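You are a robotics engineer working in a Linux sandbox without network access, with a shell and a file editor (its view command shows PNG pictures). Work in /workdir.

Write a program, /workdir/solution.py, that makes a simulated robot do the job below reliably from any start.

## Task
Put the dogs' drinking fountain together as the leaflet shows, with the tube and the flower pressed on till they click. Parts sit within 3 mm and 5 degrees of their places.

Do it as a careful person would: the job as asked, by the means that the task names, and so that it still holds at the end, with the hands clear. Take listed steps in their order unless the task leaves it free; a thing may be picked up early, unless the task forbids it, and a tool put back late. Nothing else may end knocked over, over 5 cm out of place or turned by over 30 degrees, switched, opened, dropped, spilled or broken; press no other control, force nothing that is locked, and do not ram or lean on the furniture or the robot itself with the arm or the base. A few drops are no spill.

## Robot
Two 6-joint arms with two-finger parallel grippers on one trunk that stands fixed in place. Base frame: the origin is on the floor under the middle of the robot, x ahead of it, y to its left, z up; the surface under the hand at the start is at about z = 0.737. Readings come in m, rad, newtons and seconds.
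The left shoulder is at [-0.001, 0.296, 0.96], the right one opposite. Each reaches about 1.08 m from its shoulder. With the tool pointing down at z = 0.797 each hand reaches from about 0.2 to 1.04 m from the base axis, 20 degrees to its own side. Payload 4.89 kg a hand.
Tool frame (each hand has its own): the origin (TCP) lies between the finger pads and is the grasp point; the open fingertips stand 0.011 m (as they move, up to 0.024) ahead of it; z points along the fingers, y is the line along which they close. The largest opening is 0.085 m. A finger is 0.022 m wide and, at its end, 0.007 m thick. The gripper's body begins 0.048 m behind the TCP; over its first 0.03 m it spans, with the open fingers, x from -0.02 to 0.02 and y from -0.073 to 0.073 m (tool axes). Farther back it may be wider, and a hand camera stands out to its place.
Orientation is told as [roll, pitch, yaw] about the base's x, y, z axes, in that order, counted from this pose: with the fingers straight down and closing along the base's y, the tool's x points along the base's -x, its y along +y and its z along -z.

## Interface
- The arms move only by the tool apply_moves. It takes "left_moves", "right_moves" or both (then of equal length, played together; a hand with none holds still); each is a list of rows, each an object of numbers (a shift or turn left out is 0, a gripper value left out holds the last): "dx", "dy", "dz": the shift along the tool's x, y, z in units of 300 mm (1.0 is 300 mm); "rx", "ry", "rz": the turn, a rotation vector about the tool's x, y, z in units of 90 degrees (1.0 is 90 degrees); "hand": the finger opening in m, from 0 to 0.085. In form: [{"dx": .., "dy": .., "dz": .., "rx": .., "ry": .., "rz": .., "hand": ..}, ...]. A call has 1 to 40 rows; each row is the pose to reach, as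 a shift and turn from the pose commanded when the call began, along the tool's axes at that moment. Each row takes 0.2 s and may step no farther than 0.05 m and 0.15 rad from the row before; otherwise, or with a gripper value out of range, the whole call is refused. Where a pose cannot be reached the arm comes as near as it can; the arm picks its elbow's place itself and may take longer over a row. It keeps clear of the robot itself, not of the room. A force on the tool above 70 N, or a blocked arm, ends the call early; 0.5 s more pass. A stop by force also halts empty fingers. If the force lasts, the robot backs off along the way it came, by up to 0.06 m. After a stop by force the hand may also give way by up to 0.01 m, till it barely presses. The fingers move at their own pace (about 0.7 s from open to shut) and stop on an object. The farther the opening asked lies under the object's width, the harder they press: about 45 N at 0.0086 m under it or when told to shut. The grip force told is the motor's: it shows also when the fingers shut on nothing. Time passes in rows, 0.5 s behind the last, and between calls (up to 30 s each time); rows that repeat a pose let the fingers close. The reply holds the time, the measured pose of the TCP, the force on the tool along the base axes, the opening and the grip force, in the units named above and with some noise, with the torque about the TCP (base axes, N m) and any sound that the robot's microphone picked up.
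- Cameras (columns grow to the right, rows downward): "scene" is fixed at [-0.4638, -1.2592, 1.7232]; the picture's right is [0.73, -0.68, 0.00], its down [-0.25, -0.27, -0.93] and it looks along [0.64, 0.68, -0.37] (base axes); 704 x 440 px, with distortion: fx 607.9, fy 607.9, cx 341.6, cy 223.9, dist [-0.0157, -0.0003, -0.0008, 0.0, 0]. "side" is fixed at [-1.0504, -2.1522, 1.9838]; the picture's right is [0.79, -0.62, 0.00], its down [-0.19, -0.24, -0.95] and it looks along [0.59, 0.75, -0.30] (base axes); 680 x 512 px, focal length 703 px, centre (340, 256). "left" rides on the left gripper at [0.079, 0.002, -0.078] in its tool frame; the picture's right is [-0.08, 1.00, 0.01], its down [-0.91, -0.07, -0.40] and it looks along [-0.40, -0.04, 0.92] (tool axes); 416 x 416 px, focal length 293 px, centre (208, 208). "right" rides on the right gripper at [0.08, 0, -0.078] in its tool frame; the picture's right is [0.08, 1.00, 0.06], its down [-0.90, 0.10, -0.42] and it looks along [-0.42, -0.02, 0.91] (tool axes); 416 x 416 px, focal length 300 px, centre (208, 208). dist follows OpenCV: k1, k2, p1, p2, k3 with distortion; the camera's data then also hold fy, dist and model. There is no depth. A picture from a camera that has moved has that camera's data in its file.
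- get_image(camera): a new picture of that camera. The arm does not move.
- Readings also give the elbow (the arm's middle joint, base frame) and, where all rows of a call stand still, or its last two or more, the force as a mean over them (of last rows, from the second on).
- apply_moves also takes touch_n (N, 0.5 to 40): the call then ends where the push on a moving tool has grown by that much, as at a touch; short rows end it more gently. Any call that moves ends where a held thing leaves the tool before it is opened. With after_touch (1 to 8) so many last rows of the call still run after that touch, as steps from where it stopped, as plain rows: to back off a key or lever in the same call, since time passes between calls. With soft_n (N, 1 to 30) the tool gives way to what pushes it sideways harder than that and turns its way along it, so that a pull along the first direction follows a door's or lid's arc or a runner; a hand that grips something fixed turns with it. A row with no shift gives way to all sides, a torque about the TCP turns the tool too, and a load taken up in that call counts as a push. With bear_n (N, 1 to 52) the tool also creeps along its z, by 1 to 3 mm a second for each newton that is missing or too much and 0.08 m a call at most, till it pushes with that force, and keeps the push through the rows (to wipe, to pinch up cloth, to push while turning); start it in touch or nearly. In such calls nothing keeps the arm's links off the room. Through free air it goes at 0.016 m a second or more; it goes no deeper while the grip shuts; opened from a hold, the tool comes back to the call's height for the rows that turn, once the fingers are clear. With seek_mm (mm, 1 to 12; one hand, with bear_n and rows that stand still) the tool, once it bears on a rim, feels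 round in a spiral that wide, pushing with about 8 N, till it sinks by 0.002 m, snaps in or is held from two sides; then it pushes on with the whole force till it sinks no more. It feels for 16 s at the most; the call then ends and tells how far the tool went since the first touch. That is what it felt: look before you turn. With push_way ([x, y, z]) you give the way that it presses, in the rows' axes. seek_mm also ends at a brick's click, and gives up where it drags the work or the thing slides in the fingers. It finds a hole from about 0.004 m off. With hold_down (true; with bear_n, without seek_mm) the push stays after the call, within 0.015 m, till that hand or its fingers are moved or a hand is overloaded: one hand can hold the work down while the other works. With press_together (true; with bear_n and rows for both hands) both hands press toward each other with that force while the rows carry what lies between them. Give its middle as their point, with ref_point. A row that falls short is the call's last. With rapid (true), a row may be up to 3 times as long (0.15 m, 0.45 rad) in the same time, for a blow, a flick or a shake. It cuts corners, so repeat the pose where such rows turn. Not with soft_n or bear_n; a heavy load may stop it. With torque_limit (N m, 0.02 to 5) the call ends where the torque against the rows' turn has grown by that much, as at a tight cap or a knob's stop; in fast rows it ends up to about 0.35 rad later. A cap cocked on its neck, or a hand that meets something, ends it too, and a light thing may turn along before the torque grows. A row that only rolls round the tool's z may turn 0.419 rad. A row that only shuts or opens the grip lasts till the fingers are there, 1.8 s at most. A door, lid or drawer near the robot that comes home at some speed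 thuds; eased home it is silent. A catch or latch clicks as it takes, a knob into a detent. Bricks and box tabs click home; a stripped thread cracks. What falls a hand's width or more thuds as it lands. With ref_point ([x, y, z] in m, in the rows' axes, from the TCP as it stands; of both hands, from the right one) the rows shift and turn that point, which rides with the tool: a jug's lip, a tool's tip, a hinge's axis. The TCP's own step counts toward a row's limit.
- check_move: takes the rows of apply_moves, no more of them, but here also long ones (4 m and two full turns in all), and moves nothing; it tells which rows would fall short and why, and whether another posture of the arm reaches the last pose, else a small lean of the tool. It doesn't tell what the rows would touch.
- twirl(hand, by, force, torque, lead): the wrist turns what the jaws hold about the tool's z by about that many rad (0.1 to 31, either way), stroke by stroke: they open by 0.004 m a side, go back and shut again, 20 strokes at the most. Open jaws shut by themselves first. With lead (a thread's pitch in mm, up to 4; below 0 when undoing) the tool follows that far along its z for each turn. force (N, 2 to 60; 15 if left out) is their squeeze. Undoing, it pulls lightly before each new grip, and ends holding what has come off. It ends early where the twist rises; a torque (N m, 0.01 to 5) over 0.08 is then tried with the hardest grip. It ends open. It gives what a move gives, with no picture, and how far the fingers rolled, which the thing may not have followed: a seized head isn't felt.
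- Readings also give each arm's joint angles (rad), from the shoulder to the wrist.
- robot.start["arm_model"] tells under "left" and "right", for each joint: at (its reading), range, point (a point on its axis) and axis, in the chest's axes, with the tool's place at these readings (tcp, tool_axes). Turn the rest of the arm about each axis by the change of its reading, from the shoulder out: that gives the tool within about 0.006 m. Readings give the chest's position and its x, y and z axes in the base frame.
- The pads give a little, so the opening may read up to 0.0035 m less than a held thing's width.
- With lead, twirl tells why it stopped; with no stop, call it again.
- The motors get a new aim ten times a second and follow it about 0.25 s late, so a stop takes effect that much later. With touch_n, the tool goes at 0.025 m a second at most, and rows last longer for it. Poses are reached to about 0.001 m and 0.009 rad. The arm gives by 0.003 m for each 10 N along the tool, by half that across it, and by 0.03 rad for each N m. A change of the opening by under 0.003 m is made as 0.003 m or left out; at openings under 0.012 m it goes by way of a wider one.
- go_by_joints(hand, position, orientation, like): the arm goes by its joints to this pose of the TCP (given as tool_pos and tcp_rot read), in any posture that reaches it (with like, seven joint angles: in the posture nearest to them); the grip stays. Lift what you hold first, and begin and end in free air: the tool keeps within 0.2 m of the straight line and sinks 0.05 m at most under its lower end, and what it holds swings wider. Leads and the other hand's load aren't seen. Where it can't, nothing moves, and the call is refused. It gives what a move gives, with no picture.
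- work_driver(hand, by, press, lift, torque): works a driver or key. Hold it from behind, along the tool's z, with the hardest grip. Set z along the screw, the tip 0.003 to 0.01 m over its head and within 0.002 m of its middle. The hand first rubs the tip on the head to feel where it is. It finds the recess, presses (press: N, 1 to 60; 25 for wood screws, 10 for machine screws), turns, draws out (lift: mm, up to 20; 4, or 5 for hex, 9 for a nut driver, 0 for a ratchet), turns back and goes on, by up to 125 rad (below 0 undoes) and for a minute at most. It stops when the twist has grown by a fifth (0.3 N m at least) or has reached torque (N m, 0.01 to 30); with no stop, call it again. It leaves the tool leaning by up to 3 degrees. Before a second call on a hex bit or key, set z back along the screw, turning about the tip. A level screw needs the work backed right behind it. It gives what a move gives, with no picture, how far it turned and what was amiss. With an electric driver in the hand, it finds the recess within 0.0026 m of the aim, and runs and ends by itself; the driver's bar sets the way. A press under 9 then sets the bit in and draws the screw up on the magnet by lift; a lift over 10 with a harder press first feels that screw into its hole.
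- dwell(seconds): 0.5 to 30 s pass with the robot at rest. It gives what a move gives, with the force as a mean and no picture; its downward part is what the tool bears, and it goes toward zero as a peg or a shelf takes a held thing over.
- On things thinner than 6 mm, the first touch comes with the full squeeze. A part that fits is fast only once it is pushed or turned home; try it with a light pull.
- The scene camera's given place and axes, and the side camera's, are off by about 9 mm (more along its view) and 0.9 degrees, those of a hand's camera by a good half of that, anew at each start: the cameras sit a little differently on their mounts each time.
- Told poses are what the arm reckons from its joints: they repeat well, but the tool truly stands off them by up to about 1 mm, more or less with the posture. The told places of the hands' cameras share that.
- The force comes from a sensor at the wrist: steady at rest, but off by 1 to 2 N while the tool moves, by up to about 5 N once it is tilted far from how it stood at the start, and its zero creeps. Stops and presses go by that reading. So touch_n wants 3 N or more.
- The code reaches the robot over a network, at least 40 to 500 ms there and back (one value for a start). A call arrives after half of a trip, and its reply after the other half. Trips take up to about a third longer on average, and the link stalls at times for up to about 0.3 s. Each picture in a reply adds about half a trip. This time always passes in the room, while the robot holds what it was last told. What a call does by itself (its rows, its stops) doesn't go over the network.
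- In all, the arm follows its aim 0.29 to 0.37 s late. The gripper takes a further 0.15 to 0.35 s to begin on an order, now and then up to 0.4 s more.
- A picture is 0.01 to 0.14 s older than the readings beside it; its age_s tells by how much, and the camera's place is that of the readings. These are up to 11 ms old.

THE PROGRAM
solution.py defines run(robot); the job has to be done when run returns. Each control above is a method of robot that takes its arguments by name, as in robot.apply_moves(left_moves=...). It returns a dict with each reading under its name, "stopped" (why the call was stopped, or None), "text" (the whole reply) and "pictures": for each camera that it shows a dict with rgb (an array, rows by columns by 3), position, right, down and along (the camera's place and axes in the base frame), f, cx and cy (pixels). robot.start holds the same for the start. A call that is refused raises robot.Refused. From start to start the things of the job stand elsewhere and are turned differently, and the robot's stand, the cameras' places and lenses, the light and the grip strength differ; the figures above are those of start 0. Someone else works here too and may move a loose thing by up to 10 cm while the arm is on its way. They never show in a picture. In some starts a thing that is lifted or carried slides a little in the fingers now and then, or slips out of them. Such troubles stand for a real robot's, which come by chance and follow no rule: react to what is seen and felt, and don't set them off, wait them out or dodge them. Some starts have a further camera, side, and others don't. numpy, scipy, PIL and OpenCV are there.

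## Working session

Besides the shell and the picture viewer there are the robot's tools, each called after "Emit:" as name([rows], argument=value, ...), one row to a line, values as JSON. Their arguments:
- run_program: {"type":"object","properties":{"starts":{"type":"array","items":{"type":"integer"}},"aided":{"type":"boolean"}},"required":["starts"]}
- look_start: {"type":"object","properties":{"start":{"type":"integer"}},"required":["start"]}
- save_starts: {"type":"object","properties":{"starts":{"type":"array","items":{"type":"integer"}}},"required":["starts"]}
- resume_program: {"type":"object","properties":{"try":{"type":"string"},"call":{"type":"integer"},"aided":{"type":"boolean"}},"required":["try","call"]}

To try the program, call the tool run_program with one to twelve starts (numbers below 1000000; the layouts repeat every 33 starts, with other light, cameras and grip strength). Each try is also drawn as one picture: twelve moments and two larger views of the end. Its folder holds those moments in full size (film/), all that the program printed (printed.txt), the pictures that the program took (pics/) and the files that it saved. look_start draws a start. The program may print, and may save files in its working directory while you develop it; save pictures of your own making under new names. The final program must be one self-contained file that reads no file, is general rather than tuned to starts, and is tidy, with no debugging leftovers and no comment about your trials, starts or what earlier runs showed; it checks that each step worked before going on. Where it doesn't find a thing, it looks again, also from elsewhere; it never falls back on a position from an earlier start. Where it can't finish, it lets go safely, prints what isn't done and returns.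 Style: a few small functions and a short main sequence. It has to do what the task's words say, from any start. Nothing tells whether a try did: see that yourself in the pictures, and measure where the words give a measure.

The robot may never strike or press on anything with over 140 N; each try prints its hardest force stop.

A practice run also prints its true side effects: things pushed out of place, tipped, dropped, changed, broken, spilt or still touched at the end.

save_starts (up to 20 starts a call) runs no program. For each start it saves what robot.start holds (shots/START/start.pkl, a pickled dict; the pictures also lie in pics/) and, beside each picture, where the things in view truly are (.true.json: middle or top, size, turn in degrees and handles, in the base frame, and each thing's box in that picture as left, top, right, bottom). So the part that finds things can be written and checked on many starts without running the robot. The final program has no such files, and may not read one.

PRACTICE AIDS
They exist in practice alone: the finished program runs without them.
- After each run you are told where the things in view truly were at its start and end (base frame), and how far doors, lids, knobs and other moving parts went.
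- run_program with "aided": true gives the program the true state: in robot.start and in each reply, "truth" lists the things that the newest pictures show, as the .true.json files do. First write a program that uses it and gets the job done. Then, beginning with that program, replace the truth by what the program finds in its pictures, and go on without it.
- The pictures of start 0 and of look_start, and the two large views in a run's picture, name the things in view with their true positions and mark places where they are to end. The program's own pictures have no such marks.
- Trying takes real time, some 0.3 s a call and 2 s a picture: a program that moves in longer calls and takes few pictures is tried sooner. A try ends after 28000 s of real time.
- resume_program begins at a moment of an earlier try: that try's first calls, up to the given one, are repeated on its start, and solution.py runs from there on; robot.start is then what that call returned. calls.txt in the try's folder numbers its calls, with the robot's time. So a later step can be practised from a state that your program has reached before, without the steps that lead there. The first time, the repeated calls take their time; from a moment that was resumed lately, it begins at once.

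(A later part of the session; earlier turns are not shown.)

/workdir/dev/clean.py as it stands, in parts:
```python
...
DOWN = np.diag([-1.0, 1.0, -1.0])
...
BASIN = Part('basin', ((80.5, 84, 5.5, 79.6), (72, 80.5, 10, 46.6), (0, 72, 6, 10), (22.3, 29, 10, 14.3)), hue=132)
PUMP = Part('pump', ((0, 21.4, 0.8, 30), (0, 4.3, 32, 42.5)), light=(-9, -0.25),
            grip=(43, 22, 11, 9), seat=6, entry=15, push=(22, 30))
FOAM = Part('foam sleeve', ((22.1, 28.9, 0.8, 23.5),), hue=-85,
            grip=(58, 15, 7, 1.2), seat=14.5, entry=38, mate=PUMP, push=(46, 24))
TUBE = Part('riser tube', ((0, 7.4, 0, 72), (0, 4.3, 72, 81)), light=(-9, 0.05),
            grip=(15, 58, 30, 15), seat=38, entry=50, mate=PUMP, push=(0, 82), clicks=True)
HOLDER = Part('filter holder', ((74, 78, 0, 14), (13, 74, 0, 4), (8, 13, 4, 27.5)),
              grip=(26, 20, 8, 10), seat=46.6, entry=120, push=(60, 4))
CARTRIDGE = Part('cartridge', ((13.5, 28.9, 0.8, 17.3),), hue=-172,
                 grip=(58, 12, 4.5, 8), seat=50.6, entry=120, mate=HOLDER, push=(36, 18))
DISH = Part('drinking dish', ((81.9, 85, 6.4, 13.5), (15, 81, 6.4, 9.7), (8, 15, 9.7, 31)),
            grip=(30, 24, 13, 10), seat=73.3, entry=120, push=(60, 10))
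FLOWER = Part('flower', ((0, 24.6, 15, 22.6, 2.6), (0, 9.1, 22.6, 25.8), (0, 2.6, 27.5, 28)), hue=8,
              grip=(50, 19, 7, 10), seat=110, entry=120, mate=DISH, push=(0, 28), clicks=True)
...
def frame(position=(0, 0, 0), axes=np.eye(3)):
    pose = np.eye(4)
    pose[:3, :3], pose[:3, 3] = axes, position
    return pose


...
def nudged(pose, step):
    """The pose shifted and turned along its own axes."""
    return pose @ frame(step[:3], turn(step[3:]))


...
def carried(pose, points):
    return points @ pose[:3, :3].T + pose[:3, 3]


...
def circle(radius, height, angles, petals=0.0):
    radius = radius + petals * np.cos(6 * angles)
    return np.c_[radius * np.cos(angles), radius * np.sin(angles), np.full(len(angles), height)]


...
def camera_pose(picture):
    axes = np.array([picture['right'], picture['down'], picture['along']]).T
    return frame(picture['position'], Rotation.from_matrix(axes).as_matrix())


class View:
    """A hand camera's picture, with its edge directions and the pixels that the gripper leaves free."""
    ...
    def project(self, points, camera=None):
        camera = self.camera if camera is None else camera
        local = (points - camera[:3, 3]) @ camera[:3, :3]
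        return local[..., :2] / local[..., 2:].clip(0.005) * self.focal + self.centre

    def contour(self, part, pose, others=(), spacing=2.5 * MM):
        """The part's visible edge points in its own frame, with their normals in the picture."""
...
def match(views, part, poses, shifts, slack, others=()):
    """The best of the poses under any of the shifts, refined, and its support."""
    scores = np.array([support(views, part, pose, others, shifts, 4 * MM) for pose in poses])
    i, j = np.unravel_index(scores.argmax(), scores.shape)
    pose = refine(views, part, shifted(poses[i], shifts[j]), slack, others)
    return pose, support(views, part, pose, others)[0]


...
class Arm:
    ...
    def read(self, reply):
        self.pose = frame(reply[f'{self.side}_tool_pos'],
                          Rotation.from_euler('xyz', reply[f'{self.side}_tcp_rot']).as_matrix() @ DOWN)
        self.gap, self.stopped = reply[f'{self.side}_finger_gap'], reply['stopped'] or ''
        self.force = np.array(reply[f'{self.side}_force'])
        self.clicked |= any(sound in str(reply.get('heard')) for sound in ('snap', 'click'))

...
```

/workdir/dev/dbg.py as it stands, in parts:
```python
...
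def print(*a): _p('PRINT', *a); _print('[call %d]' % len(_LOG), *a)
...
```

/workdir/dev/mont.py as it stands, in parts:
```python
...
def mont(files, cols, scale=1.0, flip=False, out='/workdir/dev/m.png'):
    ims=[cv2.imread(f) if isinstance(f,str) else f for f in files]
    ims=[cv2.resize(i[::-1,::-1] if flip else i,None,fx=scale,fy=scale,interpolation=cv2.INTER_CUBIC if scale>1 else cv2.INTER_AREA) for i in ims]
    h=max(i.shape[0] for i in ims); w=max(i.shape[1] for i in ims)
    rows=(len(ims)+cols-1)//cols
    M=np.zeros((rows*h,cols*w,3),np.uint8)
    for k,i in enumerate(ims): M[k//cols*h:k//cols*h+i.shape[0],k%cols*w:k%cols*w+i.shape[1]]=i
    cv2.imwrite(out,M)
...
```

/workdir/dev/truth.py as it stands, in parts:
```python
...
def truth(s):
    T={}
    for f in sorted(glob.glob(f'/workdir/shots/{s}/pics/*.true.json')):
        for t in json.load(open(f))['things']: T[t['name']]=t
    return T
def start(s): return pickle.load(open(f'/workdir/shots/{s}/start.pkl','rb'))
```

```bash
cd /workdir; for s in 5 28; do echo == $s; grep -B45 -m2 "PRINT" runs/010_start$s/log.txt | cut -c1-200 | grep -v "survey"; done
```

```text
== 5
   @57 plan fit foam sleeve cost 77 left lean 20
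   @57 plan fit foam sleeve cost 46 left lean 0
#58 116s r move<park<travel [ 356.3 -584.9 1039.2] [  0.1   0.  -52.2] F [-0.1  0.  -0.4] gap 22.4 0N  
#59 121s l move<travel<pick [861.6 122.2 875.7] [ -0.2 -20.  -15.6] F [-0.3 -0.1  0.4] gap 76.4 0N  
   @60 match sight foam sleeve 0.72 [865.5 121.9 746.5] tilt 0.0 err [0.5 0.9 0.5] ttilt 0
#61 122s l move<pick<fit [860.8 122.3 812.6] [ -0.2 -20.1 -15.1] F [0.1 0.2 0.2] gap 76.4 0N  
   @62 match sight foam sleeve 0.65 [865.1 121.9 746.5] tilt 0.0 err [0.1 0.9 0.5] ttilt 0
#63 124s l move<pick<fit [860.8 122.6 807.1] [ -0.2 -20.1 -15.6] F [-0.5 -0.5  0.6] gap 76.4 0N  
#64 126s l feel<pick<fit [860.3 122.8 774.8] [ -0.2 -20.1 -15.6] F [-0.5 -0.2  0.4] gap 76.4 0N {'touch_n': 5} 
#65 128s l set_gap<pick<fit [860.3 122.8 774.9] [ -0.2 -20.1 -15.6] F [-0.4  0.1  0.2] gap 57.2 0N  
   @66 match sight foam sleeve 0.56 [865.1 122.  746.5] tilt 0.0 err [0.1 1.  0.5] ttilt 0
#67 130s l move<insert<fit [860.1 122.9 877.2] [ -0.2 -20.1 -15.6] F [-0.5  0.2  0.2] gap 57.2 0N  
#68 133s l move<insert<fit [ 788.3 -210.2  877. ] [ -0.2 -19.9 -29.9] F [-0.2 -0.1  0.2] gap 57.2 0N  
   @69 match check_grip foam sleeve 0.40 [ 797.8 -214.8  844.8] tilt 24.3 err [ -62.9 -338.3   97.7] ttilt 0
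   @69 check_grip aim_at_seat SLID before -0.02 [ 792.6 -211.8  848.3] tilt 0.1 err [ -72.4 -332.8  102.3] ttilt 0
   @69 match sight_fountain fountain 0.55 [ 793.3 -210.8  738.5] tilt 0.0 err [0.3 1.2 0.5] ttilt 0
   @69 refine aim_at_seat pump [ 793.4 -210.8  744.5] tilt 0.0 err [-0.6  1.2  0.5] ttilt 0
#70 136s l move<insert<fit [ 773.  -199.6  818.5] [ -0.5 -44.3 -29.8] F [-0.6  0.1  1.1] gap 57.2 0N  
   @71 match check_grip foam sleeve 0.62 [ 791.5 -209.8  797.2] tilt 2.0 err [ -73.8 -330.6   51.2] ttilt 0
   @71 check_grip aim_at_seat SLID before 0.01 [ 793.  -210.7  793.7] tilt 0.2 err [ -72.  -331.6   47.7] ttilt 0
   @71 match sight_fountain fountain 0.41 [ 793.4 -211.2  738.5] tilt 0.0 err [0.4 0.8 0.5] ttilt 0
   @71 refine aim_at_seat pump [ 793.4 -211.2  744.5] tilt 0.0 err [-0.6  0.8  0.5] ttilt 0
#72 138s l move<insert<fit [ 775.6 -201.4  804. ] [ -0.2 -42.3 -30. ] F [-0.9 -0.1  1. ] gap 57.2 0N  
#73 139s l feel<lower<insert [ 775.6 -201.8  799.5] [ -0.2 -42.1 -30. ] F [ 0.4 -0.8  1.7] gap 57.2 0N {'touch_n': 4} TOUCH
#74 141s l feel<lower<insert [ 776.  -202.   799.1] [ -0.2 -42.1 -30. ] F [ 0.6 -1.   1.6] gap 57.2 0N {'touch_n': 6} TOUCH
#75 142s l move<lower<insert [ 776.4 -201.6  801. ] [ -0.2 -42.3 -30. ] F [-0.5 -0.2  0.5] gap 57.2 0N  
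#76 144s l feel<lower<insert [ 776.5 -202.2  799. ] [  0.1 -42.2 -30.2] F [ 0.2 -0.8  1.1] gap 57.2 0N {'touch_n': 6} TOUCH
#77 145s l move<lower<insert [ 774.9 -201.6  800.6] [ -0.5 -42.1 -30. ] F [ 0.6 -2.2  1.6] gap 57.2 0N  
#78 146s l feel<lower<insert [ 775.3 -201.5  799.9] [ -0.1 -42.  -30.1] F [ 0.5 -1.4  1.6] gap 57.2 0N {'touch_n': 6} TOUCH
#79 147s l move<lower<insert [ 775.4 -202.8  800.8] [ -0.2 -42.1 -30. ] F [-0.9 -0.3  0.5] gap 57.2 0N  
#80 149s l feel<lower<insert [ 776.4 -202.8  798.4] [ -0.7 -42.  -29.6] F [ 0.5 -0.4  1.5] gap 57.2 0N {'touch_n': 6} TOUCH
#81 150s l move<lower<insert [ 776.3 -201.5  799.9] [ -0.4 -42.1 -29.8] F [-1.  -0.5  0.9] gap 57.2 0N  
#82 152s l feel<lower<insert [ 776.6 -202.1  798.6] [ -0.2 -42.  -30. ] F [-0.2 -1.1  2.2] gap 57.2 0N {'touch_n': 6} TOUCH
#83 153s l move<lower<insert [ 774.7 -201.1  800.4] [ -0.4 -42.1 -30. ] F [ 0.6 -1.6  1.8] gap 57.2 0N  
#84 154s l feel<lower<insert [ 774.9 -201.3  799.9] [ -0.3 -42.  -29.9] F [ 0.4 -1.3  2.1] gap 57.2 0N {'touch_n': 6} TOUCH
#85 155s l move<lower<insert [ 775.1 -202.9  801.1] [ -0.5 -42.2 -29.8] F [-0.6  0.   0.8] gap 57.2 0N  
#86 157s l feel<lower<insert [ 776.6 -203.3  797.9] [ -1.1 -42.1 -29.3] F [-0.3 -0.3  1.1] gap 57.2 0N {'touch_n': 6} TOUCH
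#87 159s l move<set_down<fit [ 775.3 -203.3  873.1] [ -0.4 -42.2 -29.8] F [-0.5 -0.5  0.5] gap 57.2 0N  
#88 162s l move<set_down<fit [860.8 123.  876.6] [ -0.5 -20.1 -15.5] F [-0.4 -0.3  0.2] gap 57.2 0N  
   @89 match check_grip foam sleeve 0.60 [873.6 119.5 861. ] tilt 15.6 err [ 11.7  -2.2 114.6] ttilt 0
   @89 check_grip set_down SLID before 0.08 [865.1 121.8 848.1] tilt 0.3 err [  0.1   0.9 102.1] ttilt 0
#90 164s l move<set_down<fit [848.4 125.7 783. ] [  0.  -35.7 -15.7] F [-0.5  0.1  0.9] gap 57.2 0N  
#91 166s l feel<set_down<fit [848.9 125.6 768.4] [  0.  -35.7 -15.7] F [-0.1 -0.3  1.9] gap 57.2 0N {'touch_n': 4} TOUCH
#92 168s l set_gap<release<set_down [848.9 125.6 768.3] [  0.  -35.7 -15.7] F [-0.3  0.   1. ] gap 70.5 0N  
#93 170s l move<release<set_down [848.6 125.8 928.8] [  0.  -35.7 -15.7] F [-0.4 -0.1  0.7] gap 70.5 0N  
PRINT Trouble: the foam sleeve does not go down
#94 174s l move<park<travel [ 317.9  199.3 1039.3] [  0.   -0.3 -17.5] F [-0.4  0.3  0. ] gap 70.5 0N  
#95 179s r move<travel<view [ 639.6  -20.5 1020.7] [  0.  -14.7  -5. ] F [-0.8 -0.3 -0.8] gap 85.3 0N  
#97 182s r move<travel<view [ 704.5 -134.6 1023.2] [  0.  -15.   45.1] F [-0.7  0.3 -0.4] gap 85.3 0N  
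#99 191s r move<travel<view [ 595.3 -398.8 1022.8] [  0.2 -15.1 -41.8] F [-0.6 -0.2 -0.5] gap 85.3 0N  
#101 194s r move<travel<view [ 578.1 -526.6 1022.5] [  0.  -15.1   8.4] F [-0.4  0.1 -0.8] gap 85.3 0N  
   @102 plan fit foam sleeve cost 77 left lean 20
   @102 plan fit foam sleeve cost 46 left lean 0
#103 200s r move<park<travel [ 357.5 -585.6 1039.4] [  0.2  -0.3 -52.4] F [-0.1  0.3  0.4] gap 85.3 0N  
#104 205s l move<travel<pick [861.6 122.2 875.5] [ -0.1 -20.  -15.6] F [ 0.6 -0.3  0.2] gap 76.4 0N  
   @105 match sight foam sleeve 0.73 [865.3 121.9 746.5] tilt 0.0 err [0.3 0.9 0.5] ttilt 0
#106 207s l move<pick<fit [860.7 122.9 811.8] [ -0.1 -19.9 -15.2] F [-0.1 -0.3  0.3] gap 76.4 0N  
   @107 match sight foam sleeve 0.65 [865.3 121.9 746.5] tilt 0.0 err [0.3 0.9 0.5] ttilt 0
#108 208s l move<pick<fit [860.8 122.9 806.7] [ -0.1 -19.9 -15.1] F [ 0.2 -0.3  0.4] gap 76.4 0N  
#109 211s l feel<pick<fit [860.5 122.9 775.6] [ -0.1 -19.9 -15.1] F [-0.3 -0.2  0.5] gap 76.4 0N {'touch_n': 5} 
#110 212s l set_gap<pick<fit [860.5 123.  775.6] [ -0.1 -19.9 -15.6] F [-0.3 -0.5  0.8] gap 57.2 0N  
   @111 match sight foam sleeve 0.55 [865.1 122.  746.5] tilt 0.0 err [0.1 1.  0.5] ttilt 0
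#112 215s l move<insert<fit [860.2 123.2 877.7] [ -0.1 -19.9 -15.6] F [-0.3  0.1 -0.4] gap 57.2 0N  
#113 218s l move<insert<fit [ 788.6 -210.1  878.2] [ -0.1 -19.7 -29.8] F [-0.3  0.1 -0.1] gap 57.2 0N  
   @114 match check_grip foam sleeve 0.41 [ 797.9 -214.7  845.8] tilt 24.4 err [ -62.8 -338.1   98.7] ttilt 0
   @114 check_grip aim_at_seat SLID before -0.01 [ 792.6 -211.6  849.2] tilt 0.2 err [ -72.3 -332.6  103.2] ttilt 0
   @114 match sight_fountain fountain 0.58 [ 793.1 -210.9  738.5] tilt 0.0 err [0.1 0.1 0.5] ttilt 0
   @114 refine aim_at_seat pump [ 793.  -210.7  744.5] tilt 0.0 err [0.  0.3 0.5] ttilt 0
#115 221s l move<insert<fit [ 772.5 -199.5  819. ] [  0.1 -44.4 -30.1] F [-0.9 -0.1  0.9] gap 57.2 0N  
   @116 match check_grip foam sleeve 0.60 [ 803.1 -216.6  796. ] tilt 1.1 err [ -62.1 -337.5   50. ] ttilt 0
   @116 check_grip aim_at_seat SLID before 0.01 [ 792.7 -210.6  793.6] tilt 0.2 err [ -72.3 -331.6   47.6] ttilt 0
   @116 match sight_fountain fountain 0.35 [ 793.2 -210.9  738.5] tilt 0.0 err [0.2 0.1 0.5] ttilt 0
   @116 match sight_fountain fountain 0.35 [ 793.2 -210.9  738.5] tilt 0.0 err [0.2 0.1 0.5] ttilt 0
#117 223s l move<set_down<fit [ 772.6 -199.5  873. ] [  0.1 -44.3 -30.1] F [-0.7 -0.2  0.5] gap 57.2 0N  
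#118 226s l move<set_down<fit [861.4 122.3 877.2] [ -0.3 -20.1 -15.4] F [ 0.  -0.4  0.4] gap 57.2 0N  
   @119 match check_grip foam sleeve 0.21 [862.1 122.4 837.5] tilt 26.2 err [ 2.2  0.  90.2] ttilt 0
PRINT Trouble: the foam sleeve is not in the fingers
== 28
#96 161s l move<pick<fit [909.5 138.8 807.4] [ 0.2 -5.  10.7] F [ 0.1  0.2 -0.3] gap 43.7 0N  
   @97 match sight filter holder 0.72 [911.8 138.5 739.1] tilt 0.0 err [-0.2 -0.5  0.1] ttilt 0
#98 162s l move<pick<fit [910.4 138.2 802.6] [ 0.1 -5.  10.7] F [-0.2  0.2  0.2] gap 43.7 0N  
#99 164s l feel<pick<fit [909.8 138.4 772.8] [ 0.1 -5.  10.7] F [-0.1  0.4  0.2] gap 43.7 0N {'touch_n': 5} 
#100 166s l set_gap<pick<fit [909.8 138.4 772.8] [ 0.1 -5.  10.7] F [-0.1  0.4  1. ] gap 24.8 41N  
   @101 match sight filter holder 0.66 [911.8 138.2 739.1] tilt 0.0 err [-0.2 -0.8  0.1] ttilt 0
#102 168s l move<set_down<fit [909.8 138.4 900.4] [ 0.1 -5.  10.7] F [-0.6 -0.1 -1.5] gap 24.8 41N  
#103 171s l move<set_down<fit [ 696.4 -117.1  900.1] [  0.1  -5.  -30.1] F [-0.2  0.3 -0.8] gap 24.0 49N  
   @104 match check_grip filter holder 0.74 [ 697.8 -118.8  865.6] tilt 0.0 err [-0.2 -0.8 -0.4] ttilt 0
   @104 check_grip set_down SLID before 0.58 [ 698.1 -118.7  866.3] tilt 0.1 err [ 0.1 -0.7  0.3] ttilt 0
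#105 173s l move<set_down<fit [ 696.4 -116.4  790.8] [  0.1  -5.  -30. ] F [ 0.2  0.1 -0.2] gap 24.0 49N  
#106 176s l feel<set_down<fit [ 696.8 -116.9  765. ] [  0.1  -5.1 -30. ] F [-0.9  0.3  3.1] gap 24.0 49N {'touch_n': 4} TOUCH
#107 177s l set_gap<release<set_down [ 696.7 -116.9  764.9] [  0.   -5.1 -30. ] F [-0.4  0.4  0.4] gap 38.4 0N  
#108 179s l move<release<set_down [ 696.2 -116.7  921.4] [  0.   -5.1 -30. ] F [-0.5  0.2 -0.3] gap 38.4 0N  
   @108 plan fit filter holder cost 39 right lean 5
   @108 plan fit filter holder cost 37 right lean 0
#109 183s l move<park<travel [ 343.2  233.1 1039.5] [ 0.  -0.1 -9.9] F [-0.5 -0.4  0.5] gap 38.4 0N  
#110 188s r move<travel<pick [ 695.  -117.3  864.3] [-0.1 -4.9 15.3] F [ 0.  -0.4  0.4] gap 43.9 0N  
   @111 match sight filter holder 0.80 [ 698.6 -118.2  731.2] tilt 0.0 err [-0.4 -0.2  0.2] ttilt 0
#112 189s r move<pick<fit [ 697.  -118.6  799.3] [ 0.2 -5.1 15.3] F [-0.2  0.2  0.4] gap 43.9 0N  
   @113 match sight filter holder 0.80 [ 698.8 -118.5  731.2] tilt 0.0 err [-0.2 -0.5  0.2] ttilt 0
#114 190s r move<pick<fit [ 697.4 -118.9  793.6] [ 0.2 -5.1 14.8] F [-0.2  0.3  0.4] gap 43.9 0N  
#115 192s r feel<pick<fit [ 698.  -118.7  763.7] [ 0.2 -5.1 14.8] F [ 0.1 -0.1  0.8] gap 43.9 0N {'touch_n': 5} 
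#116 194s r set_gap<pick<fit [ 698.1 -118.7  763.7] [ 0.2 -5.2 14.8] F [0.1 0.  0.5] gap 24.0 50N  
   @117 match sight filter holder 0.77 [ 698.6 -118.7  731.2] tilt 0.0 err [-0.4 -0.7  0.2] ttilt 0
#118 196s r move<insert<fit [ 697.1 -119.1  898.8] [ 0.2 -5.1 14.8] F [ 0.1  0.3 -1.2] gap 24.0 50N  
#119 199s r move<insert<fit [ 911.2 -111.1  899.3] [ 0.4 -5.4 14.3] F [-0.6  0.7 -0.2] gap 24.0 51N  
   @120 match check_grip filter holder 0.77 [ 912.  -110.9  866.2] tilt 0.3 err [-0.   0.1 -0.8] ttilt 0
   @120 check_grip aim_at_seat SAME before 0.74 [ 912.  -110.8  866.6] tilt 0.3 err [-0.   0.1 -0.4] ttilt 0
   @120 match sight_fountain fountain 0.69 [ 883.4 -118.2  731.2] tilt 0.0 err [ 0.4 -0.2  0.2] ttilt 0
#121 200s r move<insert<fit [ 882.9 -118.   888.1] [ 0.4 -5.4 14.3] F [ 0.2  0.  -0.9] gap 24.0 50N  
#122 207s r feel<lower<insert [ 883.  -117.9  810.7] [ 0.2 -5.4 14.4] F [-0.2 -0.6  0.5] gap 24.0 50N {'touch_n': 4} TOUCH
#123 208s r set_gap<release<insert [ 883.  -117.9  810.8] [ 0.2 -5.3 14.3] F [-0.1 -0.1  0.2] gap 38.4 0N  
#124 210s r move<release<insert [ 882.5 -118.4  921.4] [ 0.2 -5.3 14.3] F [ 0.1 -0.4  0.3] gap 38.4 0N  
   @125 match sight_fountain fountain 0.79 [ 882.3 -118.7  731.2] tilt 0.0 err [-0.7 -0.7  0.2] ttilt 0
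   @125 match seated filter holder 0.70 [ 879.  -119.4  788.1] tilt 0.1 err [-5.  -1.4 10.1] ttilt 0
   @125 seated fit False
#126 212s r move<travel<push_home [ 882.  -118.6  841.3] [ 0.1 -0.2 11.2] F [-0.5  0.3  0.4] gap 60.4 0N  
   @127 match sight_fountain fountain 0.72 [ 882.2 -118.5  731.2] tilt 0.0 err [-0.8 -0.5  0.2] ttilt 0
#128 213s r move<push_home<fit [ 882.1 -118.5  835.3] [ 0.1 -0.2 11.2] F [-0.5  0.2  0.3] gap 60.4 0N  
#129 217s r feel<push_home<fit [ 883.  -118.3  803.2] [ 0.1 -0.6 11.2] F [ 0.1 -0.3  0.8] gap 60.4 0N {'touch_n': 10} TOUCH
#130 218s r move<push_home<fit [ 882.4 -118.6  920.5] [-0.1 -0.2 11.2] F [0.6 0.  0. ] gap 60.4 0N  
   @131 match sight_fountain fountain 0.72 [ 881.9 -119.   731.2] tilt 0.0 err [-1.1 -1.   0.2] ttilt 0
   @131 match seated filter holder 0.70 [ 879.  -119.3  788.3] tilt 0.1 err [-5.  -1.3 10.3] ttilt 0
   @131 seated fit False
PRINT Trouble: the filter holder did not go home
#132 223s r move<park<travel [ 367.2 -562.3 1037.4] [  0.4  -0.1 -48. ] F [0.2 0.2 0. ] gap 60.4 0N  
#133 227s l move<travel<view [754.5 218.4 989.8] [  0.3 -15.  -38.8] F [-0.2  0.4 -0.5] gap 85.2 0N  
#135 230s l move<travel<view [694.6  71.3 990.4] [  0.2 -15.   11.3] F [ 0.3  0.  -0.2] gap 85.2 0N  
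#137 236s l move<park<travel [ 343.7  232.5 1039. ] [ -0.1  -0.4 -10. ] F [ 0.   0.  -0.1] gap 85.2 0N  
#138 239s r move<travel<view [ 656.8 -279.7  978.2] [ -0.4 -14.9 -33.1] F [ 0.6 -0.2  0.6] gap 85.2 0N  
#140 242s r move<travel<view [ 626.2 -436.6  978.6] [  0.2 -15.2  16.9] F [0.2 0.4 1. ] gap 85.2 0N  
#142 249s r move<travel<view [525.5 -74.2 979.6] [  0.3 -15.  -11. ] F [0.1 0.1 0.4] gap 85.2 0N  
#144 251s r move<travel<view [ 557.6 -233.2  979.3] [  0.4 -15.2  39.1] F [ 0.  -0.1  0.8] gap 85.2 0N  
   @145 plan fit filter holder None
   @145 plan fit filter holder None
PRINT Trouble: the filter holder cannot be reached
```

```bash
cd /workdir/dev; cat > rl.py <<'E'
"""load a run's log: views by call number"""
import pickle,re,sys,glob
from clean import *
from mont import mont
np.set_printoptions(precision=2,suppress=True,linewidth=170)
PARTS={'fountain basin':BASIN,'fountain pump':PUMP,'foam sleeve':FOAM,'riser tube':TUBE,'filter holder':HOLDER,'carbon cartridge':CARTRIDGE,'drinking dish':DISH,'flower spout':FLOWER}
BYNAME={p.name:p for p in PARTS.values()}; TN={p:n for n,p in PARTS.items()}
H={BASIN:80,PUMP:44,FOAM:24,TUBE:82,HOLDER:28,CARTRIDGE:18,DISH:32,FLOWER:28}
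def vec(s): return np.array([float(x) for x in s.split()])
class Run:
    def __init__(s,name):
        s.dir='/workdir/runs/'+name; s.start,s.log=pickle.load(open(s.dir+'/log.pkl','rb')); s.txt=open(s.dir+'/log.txt').read().split('\n')
        s.corr={}
        for l in s.txt:
            m=re.match(r'\s+@(\d+) solve_mount \w+ \[(.*?)\] \[(.*?)\]',l)
            if m: s.corr[s.log[int(m[1])-1][1]['camera']]=nudged(np.eye(4),np.r_[vec(m[2]),vec(m[3])]/1000)
    def view(s,n):
        name,k,r=s.log[n-1]; h=k['camera']; last=next((x[2] for x in s.log[:n][::-1] if h+'_tool_pos' in x[2]),s.start)
        tool=frame(s.start[h+'_tool_pos'],Rotation.from_euler('xyz',s.start[h+'_tcp_rot']).as_matrix()@DOWN)
        v=View(r['pictures'][h],np.linalg.inv(tool)@camera_pose(s.start['pictures'][h]),s.corr.get(h,np.eye(4)),last[h+'_finger_gap'])
        v.truth={PARTS[t['name']]:t for t in r.get('truth') or [] if t['name'] in PARTS}; v.n=n
        return v
    def fits(s):
        out=[]
        for l in s.txt:
            m=re.match(r'\s+@(\d+) (match|search) (\w+) ([a-z ]+?) (\d\.\d\d) \[(.*?)\]',l)
            if m: out.append((int(m[1]),m[3],BYNAME.get(m[4],BASIN),float(m[5]),frame(vec(m[6])/1000)))
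        return out
def draw(v,items,sc=2,box=None,others=(),gam=.7,mask=True):
    im=(255*(v.image[:,:,::-1].clip(0)/255)**gam).astype(np.uint8); im=cv2.resize(im,None,fx=sc,fy=sc,interpolation=cv2.INTER_CUBIC)
    if mask: cs,_=cv2.findContours(cv2.resize(v.free,None,fx=sc,fy=sc).astype(np.uint8),cv2.RETR_LIST,cv2.CHAIN_APPROX_SIMPLE); cv2.drawContours(im,cs,-1,(0,255,255),1)
    for p,pose in items:
        pts,_=v.contour(p,pose,[o for o in others if o is not p])
        for q in v.project(carried(pose,pts)): cv2.circle(im,tuple(np.round((q+.5)*sc-.5).clip(-999,9999).astype(int).tolist()),1 if sc>1.4 else 0,(0,0,255),-1)
    if box: im=im[int(box[0]*sc):int(box[1]*sc),int(box[2]*sc):int(box[3]*sc)]
    return im
E
cat mont.py; python3 - <<'E'
from rl import *
ims=[]
for r,n in (('010_start0',41),('010_start8',41),('010_start31',79),('010_start0',37),('010_start19',40),('010_start31',75)):
    R=Run(r); v=R.view(n); f=[x for x in R.fits() if x[0]==n][0]
    ims.append(draw(v,[(f[2],f[4])],2,(130,416,70,346)))
mont(ims,3,1,0)
E
```

```text
import sys, cv2, numpy as np
def mont(files, cols, scale=1.0, flip=False, out='/workdir/dev/m.png'):
    ims=[cv2.imread(f) if isinstance(f,str) else f for f in files]
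    ims=[cv2.resize(i[::-1,::-1] if flip else i,None,fx=scale,fy=scale,interpolation=cv2.INTER_CUBIC if scale>1 else cv2.INTER_AREA) for i in ims]
    h=max(i.shape[0] for i in ims); w=max(i.shape[1] for i in ims)
    rows=(len(ims)+cols-1)//cols
    M=np.zeros((rows*h,cols*w,3),np.uint8)
    for k,i in enumerate(ims): M[k//cols*h:k//cols*h+i.shape[0],k%cols*w:k%cols*w+i.shape[1]]=i
    cv2.imwrite(out,M)
if __name__=='__main__':
    mont(sys.argv[4:],int(sys.argv[1]),float(sys.argv[2]),sys.argv[3]=='1')
```

View /workdir/dev/m.png

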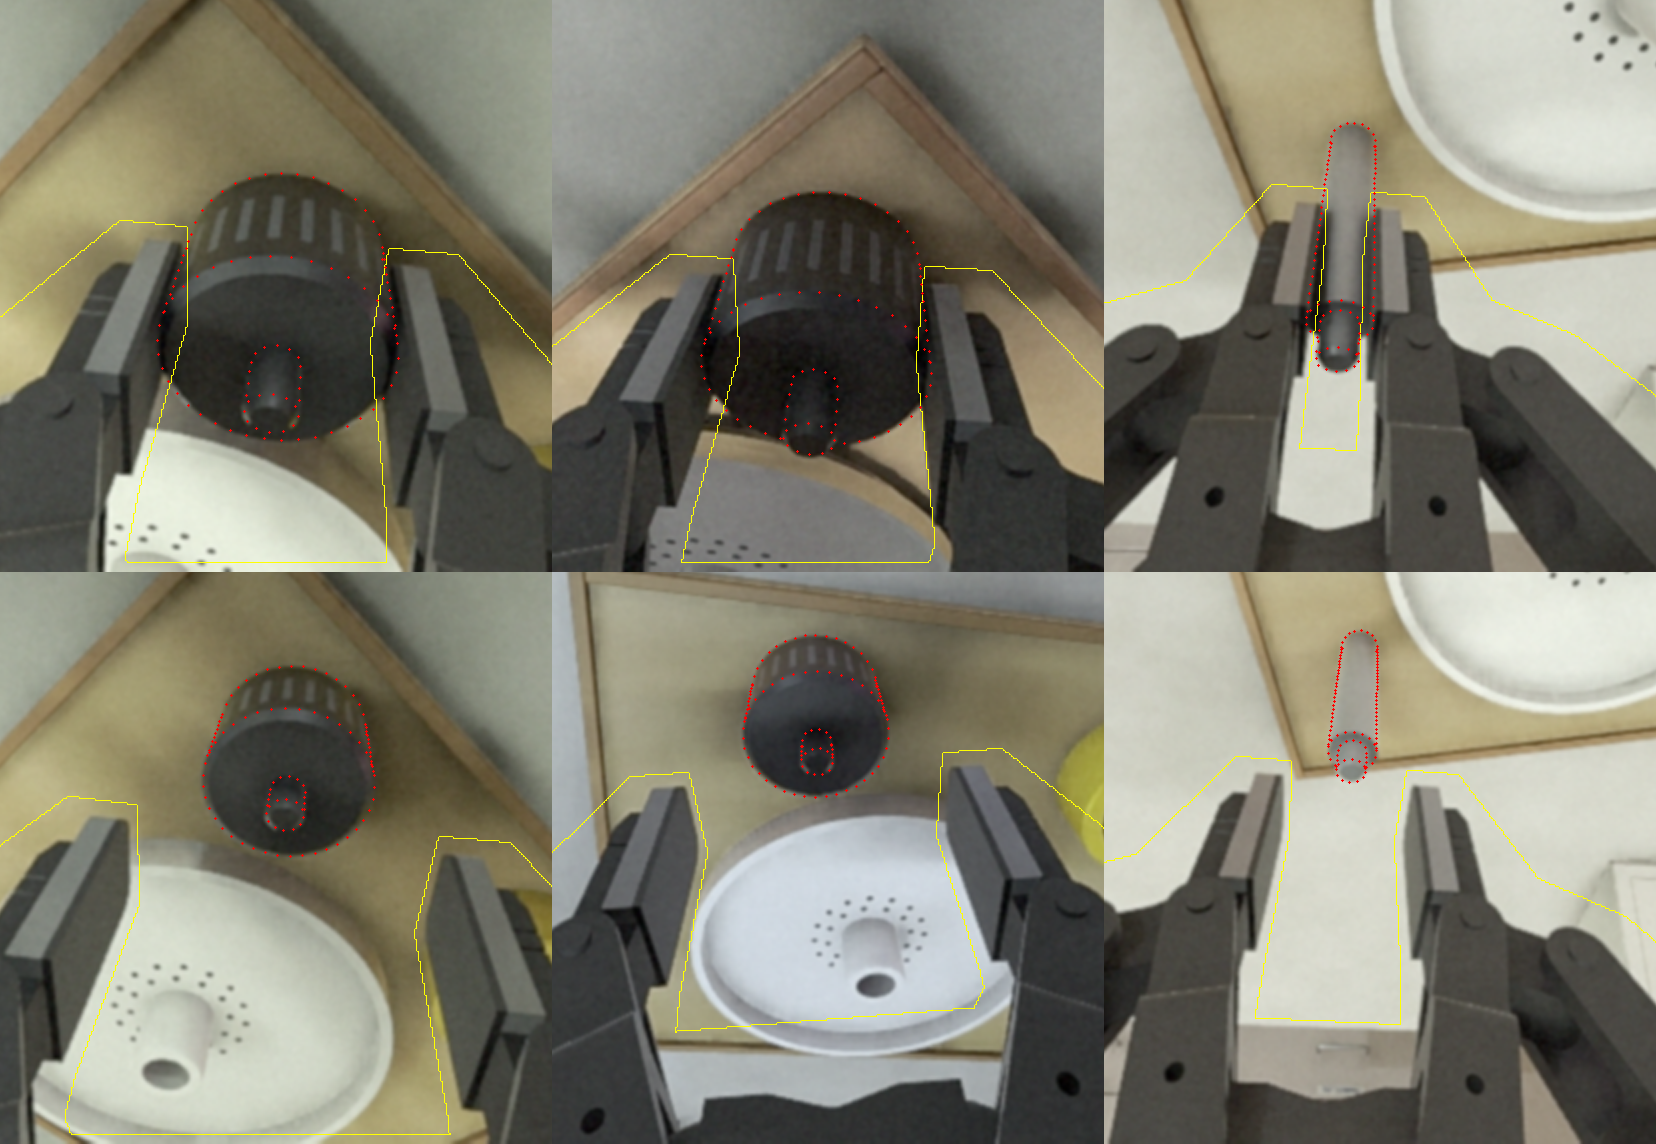

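```bash
cd /workdir/dev; python3 - <<'E'
from rl import *
ims=[]
for r,n in (('010_start5',66),('010_start5',69),('010_start5',71),('010_start5',89),('010_start28',125),('010_start28',127)):
    R=Run(r); v=R.view(n); f=[x for x in R.fits() if x[0]==n][-1]
    ims.append(draw(v,[(f[2],f[4])] if n>100 else [],1.3,mask=False)); print(n,v.truth.get(FOAM))
mont(ims,3,1,0)
E
grep -h -A6 "set_gap<pick.*gap 5[5-9]" ../runs/010_start{28,31}/log.txt | cut -c1-170; sed -n 45,75p ../runs/010_start5/log.txt | cut -c1-170; cat ex4.py | head -60
```

```text
66 {'name': 'foam sleeve', 'centre': [0.865, 0.121, 0.758], 'size': [0.058, 0.058, 0.024], 'yaw': 34.0, 'tilt': 0, 'foot_top_z': [0.746, 0.77]}
69 {'name': 'foam sleeve', 'centre': [0.865, 0.121, 0.758], 'size': [0.058, 0.058, 0.024], 'yaw': 34.0, 'tilt': 0, 'foot_top_z': [0.746, 0.77]}
71 {'name': 'foam sleeve', 'centre': [0.865, 0.121, 0.758], 'size': [0.058, 0.058, 0.024], 'yaw': 34.0, 'tilt': 0, 'foot_top_z': [0.746, 0.77]}
89 {'name': 'foam sleeve', 'centre': [0.865, 0.121, 0.758], 'size': [0.058, 0.058, 0.024], 'yaw': 34.0, 'tilt': 0, 'foot_top_z': [0.746, 0.77]}
125 {'name': 'foam sleeve', 'centre': [0.883, -0.118, 0.758], 'size': [0.058, 0.058, 0.024], 'yaw': 125.0, 'tilt': 0, 'foot_top_z': [0.746, 0.77]}
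127 {'name': 'foam sleeve', 'centre': [0.883, -0.118, 0.758], 'size': [0.058, 0.058, 0.024], 'yaw': 125.0, 'tilt': 0, 'foot_top_z': [0.746, 0.77]}
#60 100s l set_gap<pick<fit [801.  245.1 767.4] [ -0.1 -20.   -0.5] F [ 0.4  0.2 -0.1] gap 57.6 2N  
   @61 match sight foam sleeve 0.57 [805.8 244.4 739.2] tilt 0.0 err [-1.2 -0.6  0.2] ttilt 0
#62 102s l move<insert<fit [801.  245.4 869.4] [ -0.1 -20.   -0.5] F [ 0.   0.4 -0.5] gap 57.6 1N  
#63 105s l move<insert<fit [ 878.  -115.2  869.8] [  0.  -19.9 -29.4] F [ 0.   0.8 -0.3] gap 57.6 2N  
   @64 match check_grip foam sleeve 0.64 [ 882.4 -119.   840.7] tilt 0.3 err [-0.6 -1.1 -0.3] ttilt 0
   @64 check_grip aim_at_seat SAME before 0.61 [ 881.9 -118.7  841.2] tilt 0.1 err [-1.1 -0.7  0.2] ttilt 0
   @64 match sight_fountain fountain 0.60 [ 882.5 -119.8  731.2] tilt 0.0 err [-0.5 -1.8  0.2] ttilt 0
--
#59 116s l set_gap<pick<fit [836.7 323.7 778.7] [-0.1 -0.2 -0.8] F [-0.3 -0.1  0.5] gap 56.9 1N  
   @60 match sight foam sleeve 0.58 [837.4 323.3 753. ] tilt 0.0 err [0.4 0.3 1. ] ttilt 0
#61 118s l move<insert<fit [836.8 323.4 880.4] [-0.1 -0.2 -0.8] F [-0.5  0.  -0.5] gap 56.9 1N  
#62 122s l move<insert<fit [820.8 -18.2 880.3] [  0.3  -0.1 -15.2] F [-0.3  0.2  0. ] gap 56.9 0N  
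   @63 match check_grip foam sleeve 0.66 [821.7 -18.7 854.1] tilt 0.3 err [0.7 0.2 0.1] ttilt 0
   @63 check_grip aim_at_seat SAME before 0.65 [821.2 -18.6 854.7] tilt 0.3 err [0.2 0.3 0.7] ttilt 0
   @63 match sight_fountain fountain 0.67 [821.7 -18.4 744.9] tilt 0.0 err [-0.3  0.6  0.9] ttilt 0
   @29 search survey pump 0.68 [829.6  61.7 746.5] tilt 0.0 err [0.6 0.7 0.5] ttilt 0
   @29 search survey riser tube 0.38 [493.5 -99.2 746.5] tilt 0.0 err [-404.5  474.8    0.5] ttilt 0
#30 66s r move<travel<view [ 595.3 -398.4 1022.3] [ -0.2 -14.9 -41.9] F [-0.8 -0.3 -0.9] gap 85.3 0N  
#32 69s r move<travel<view [ 577.9 -526.5 1022.5] [  0.1 -15.1   8.1] F [-0.8  0.2 -0.7] gap 85.3 0N  
   @33 search survey filter holder 0.76 [ 873.9 -468.8  746.4] tilt 0.0 err [-1.1  0.2  0.4] ttilt 0
   @33 search survey cartridge 0.83 [ 745.  -533.2  746.4] tilt 0.0 err [-1.   0.8  0.4] ttilt 0
   @33 search survey flower 0.78 [ 678.9 -390.4  738.5] tilt 0.0 err [-0.1  0.6  0.5] ttilt 0
   @33 search survey riser tube 0.51 [ 897.3 -573.8  746.5] tilt 0.0 err [-0.7  0.2  0.5] ttilt 0
   @33 plan fit pump cost 56 right lean 5
   @33 plan fit pump cost 50 left lean 0
#34 78s r move<travel<pick [828.8  61.  880.6] [ 0.1 -4.8 29.7] F [-0.2  0.   0.2] gap 61.3 0N  
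   @35 match sight pump 0.61 [828.6  62.  746.5] tilt 0.0 err [-0.4  1.   0.5] ttilt 0
#36 79s r move<pick<fit [827.8  61.3 828.1] [ 0.1 -4.8 29.7] F [-1.   0.4 -0.3] gap 61.3 0N  
   @37 match sight pump 0.61 [828.5  62.1 746.5] tilt 0.0 err [-0.5  1.1  0.5] ttilt 0
#38 81s r move<pick<fit [827.9  61.3 824.1] [ 0.1 -4.9 29.2] F [-0.5  0.2  0.1] gap 61.3 0N  
#39 84s r feel<pick<fit [827.7  61.4 780.5] [ 0.1 -4.9 29.2] F [-0.5  0.4  0.1] gap 61.3 0N {'touch_n': 5} 
#40 86s r set_gap<pick<fit [827.8  61.4 780.5] [ 0.1 -4.9 29.2] F [-0.2  0.6  0.2] gap 42.1 30N  
   @41 match sight pump 0.40 [828.7  62.7 746.5] tilt 0.0 err [-0.3  0.7  0.5] ttilt 0
#42 88s r move<insert<fit [828.   61.7 882.7] [ 0.1 -4.9 29.2] F [-0.6  0.2 -0.9] gap 42.1 30N  
#43 91s r move<insert<fit [ 791.4 -212.3  882.7] [ 0.1 -4.8 -0.2] F [-0.4  0.2 -1.3] gap 42.1 31N  
   @44 match check_grip pump 0.46 [ 793.  -211.9  848.6] tilt 0.4 err [-0.1  1.1  0.6] ttilt 0
   @44 check_grip aim_at_seat SAME before 0.46 [ 792.9 -212.   848.6] tilt 0.1 err [-0.1  1.   0.6] ttilt 0
   @44 match sight_fountain fountain 0.75 [ 793.4 -211.3  738.5] tilt 0.0 err [0.4 0.7 0.5] ttilt 0
#45 93s r move<insert<fit [ 791.8 -212.3  805. ] [ 0.1 -4.9 -0.2] F [-0.5  0.1 -1.6] gap 42.1 31N  
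   @46 match check_grip pump 0.42 [ 793.2 -211.5  770.9] tilt 0.5 err [-0.   0.5  0.9] ttilt 0
   @46 check_grip aim_at_seat SAME before 0.41 [ 793.2 -211.5  770.6] tilt 0.1 err [0.2 0.5 0.6] ttilt 0
   @46 match sight_fountain fountain 0.67 [ 793.4 -211.   738.5] tilt 0.0 err [0.4 1.  0.5] ttilt 0
#47 95s r move<insert<fit [ 791.7 -212.3  792.2] [ 0.1 -4.8 -0.2] F [-0.7 -0.1 -0.8] gap 42.1 31N  
#48 97s r feel<lower<insert [ 792.1 -211.6  778.7] [ 0.1 -4.8 -0.2] F [-0.7  0.1  0.6] gap 42.1 31N {'touch_n': 4} TOUCH
#49 99s r set_gap<release<insert [ 792.1 -211.6  778.7] [ 0.1 -4.8 -0.2] F [-0.8  0.   0.3] gap 55.1 0N  
#50 101s r move<release<insert [ 791.7 -211.3  928.1] [ 0.1 -4.8 -0.2] F [-0.8 -0.1  0.2] gap 55.1 0N  
def run(robot):
    A = Arm(robot, 'right')
    cp, cR = A.p.copy(), A.R.copy()
    def go(p, R, hold=0, tag=''):
        nonlocal cp, cR
        A.p, A.R = cp, cR
        rows = A.rows(p, R); rows += rows[-1:] * hold
        A.play(rows); cp, cR = np.array(p), R
        show(tag)
    def show(tag): print(tag, A.r['t'], np.round((A.p - cp) * 1000, 1), np.round(Rot.from_matrix(A.R @ cR.T).as_rotvec() * 1000), A.r['right_joint angles'])
    P = np.array([.72, -.1, .95])
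    go(P, DOWN)
    for i in range(3): A.take(robot.dwell(seconds=1)); show('dwell')
    for i in range(1, 7): go(P + [.0003 * i, 0, 0], DOWN, tag='x')
    for i in range(1, 7): go(P + [.0018, .0003 * i, 0], DOWN, tag='y')
    for i in range(1, 7): go(P + [0, 0, -.002 * i], DOWN, tag='z')
    for i in range(1, 5): go(P + [0, 0, -.012 - .01 * i], DOWN, tag='Z')
    for i in range(3): go(P, DOWN, tag='up'); go(P + [0, 0, -.02], DOWN, tag='dn')
    for i in range(3): go(P, DOWN, 6, tag='uph'); go(P + [0, 0, -.02], DOWN, 6, tag='dnh')
    print(robot.check_move(right_moves=[{'dx': -1.0}]))
    print(robot.check_move(right_moves=[{'dx': -0.1}]))
    print(robot.check_move(right_moves=[{'dy': 0.8, 'dx': .5, 'dz': -.5}]))
```

View /workdir/dev/m.png

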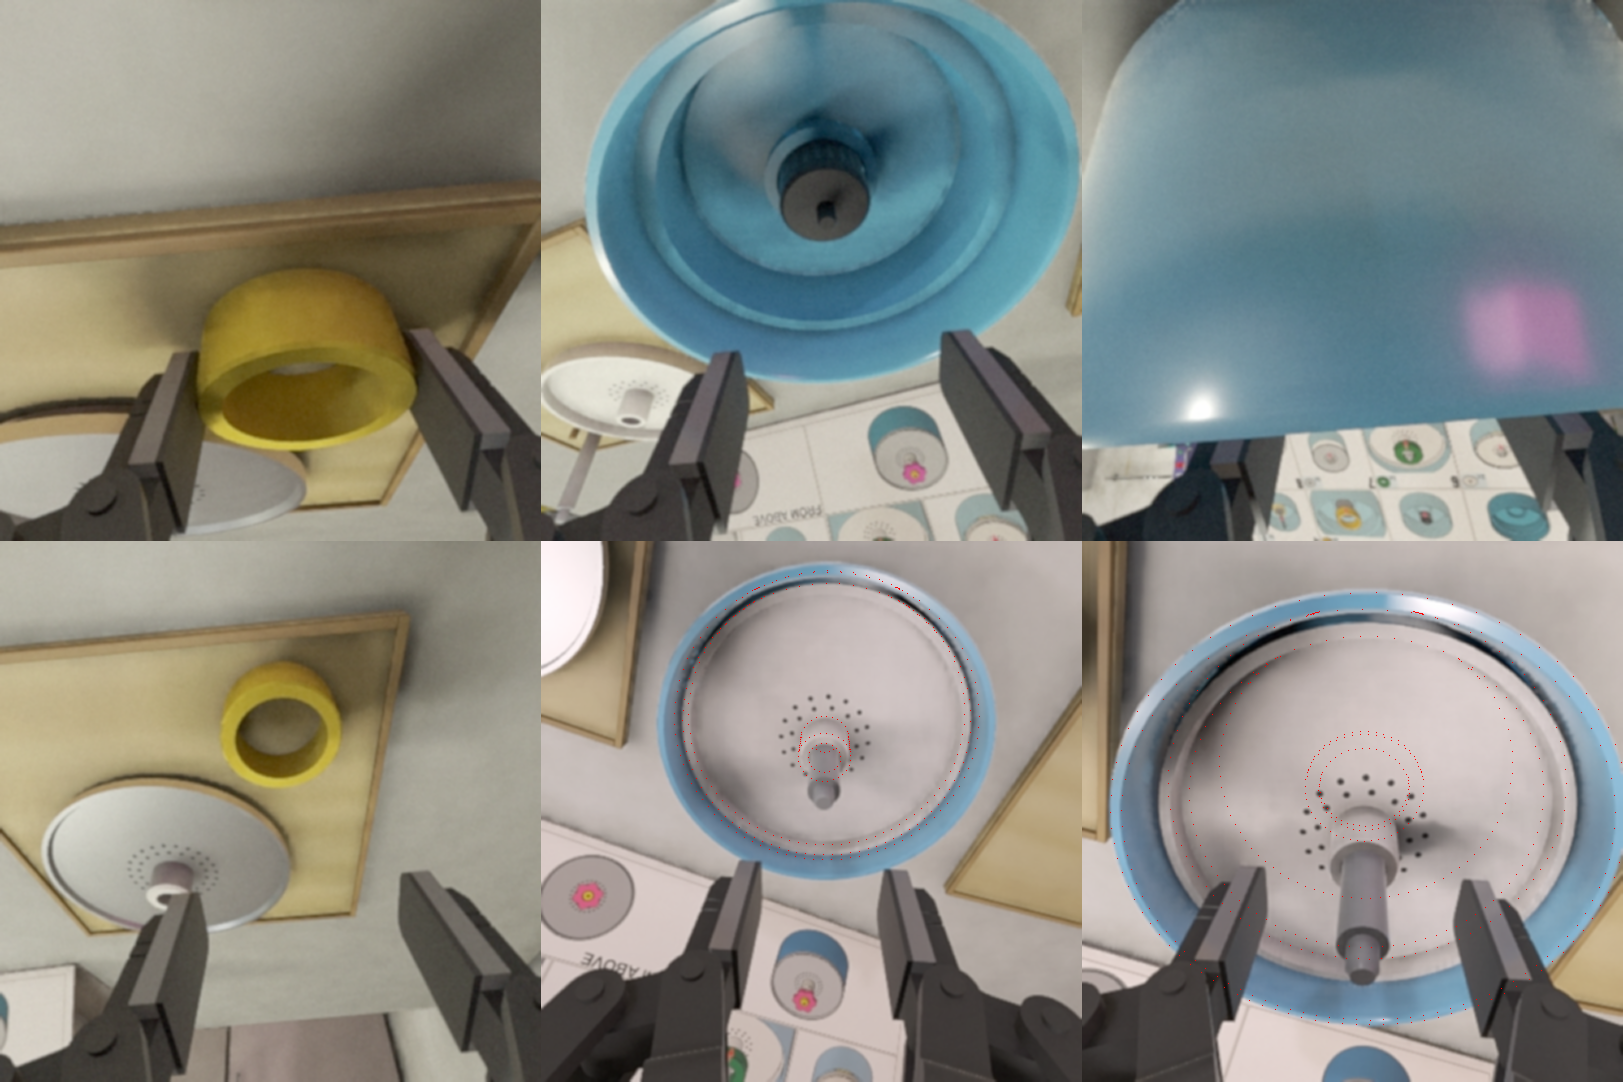

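```bash
cd /workdir; for r in 006_start15 007_start15 008_start15; do echo == $r; grep -n -i -A14 "foam" runs/$r/printed.txt | head -50 | cut -c1-220; done; ls runs/007_start15 runs/007_start15/pics
```

```text
== 006_start15
== 007_start15
== 008_start15
runs/007_start15:
calls.txt
film
film.png
pics
printed.txt
solution.py

runs/007_start15/pics:
086_right.json
086_right.png
087_right.json
087_right.png
096_right.json
096_right.png
098_right.json
098_right.png
```

```bash
cd /workdir; for r in 006_start15 007_start15; do echo == $r; grep -n -E "gap 5[4-8]|0\.05[4-8]" runs/$r/printed.txt | head -30 | cut -c1-260; done; python3 dev/mont.py 4 1 0 runs/007_start15/pics/*.png
```

```text
== 006_start15
== 007_start15
2:      fountain pump [0.726, -0.055, 0.773] [0.751, 0.795] [0.043, 0.043, 0.044] 0 []
3:      riser tube [0.726, -0.055, 0.825] [0.784, 0.866] [0.015, 0.015, 0.082] 0 []
10:      fountain pump [0.726, -0.055, 0.773] [0.751, 0.795] [0.043, 0.043, 0.044] 0 []
11:      riser tube [0.726, -0.055, 0.825] [0.784, 0.866] [0.015, 0.015, 0.082] 0 []
13:      fountain pump [0.726, -0.055, 0.773] [0.751, 0.795] [0.043, 0.043, 0.044] 0 []
14:      riser tube [0.726, -0.055, 0.825] [0.784, 0.866] [0.015, 0.015, 0.082] 0 []
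```

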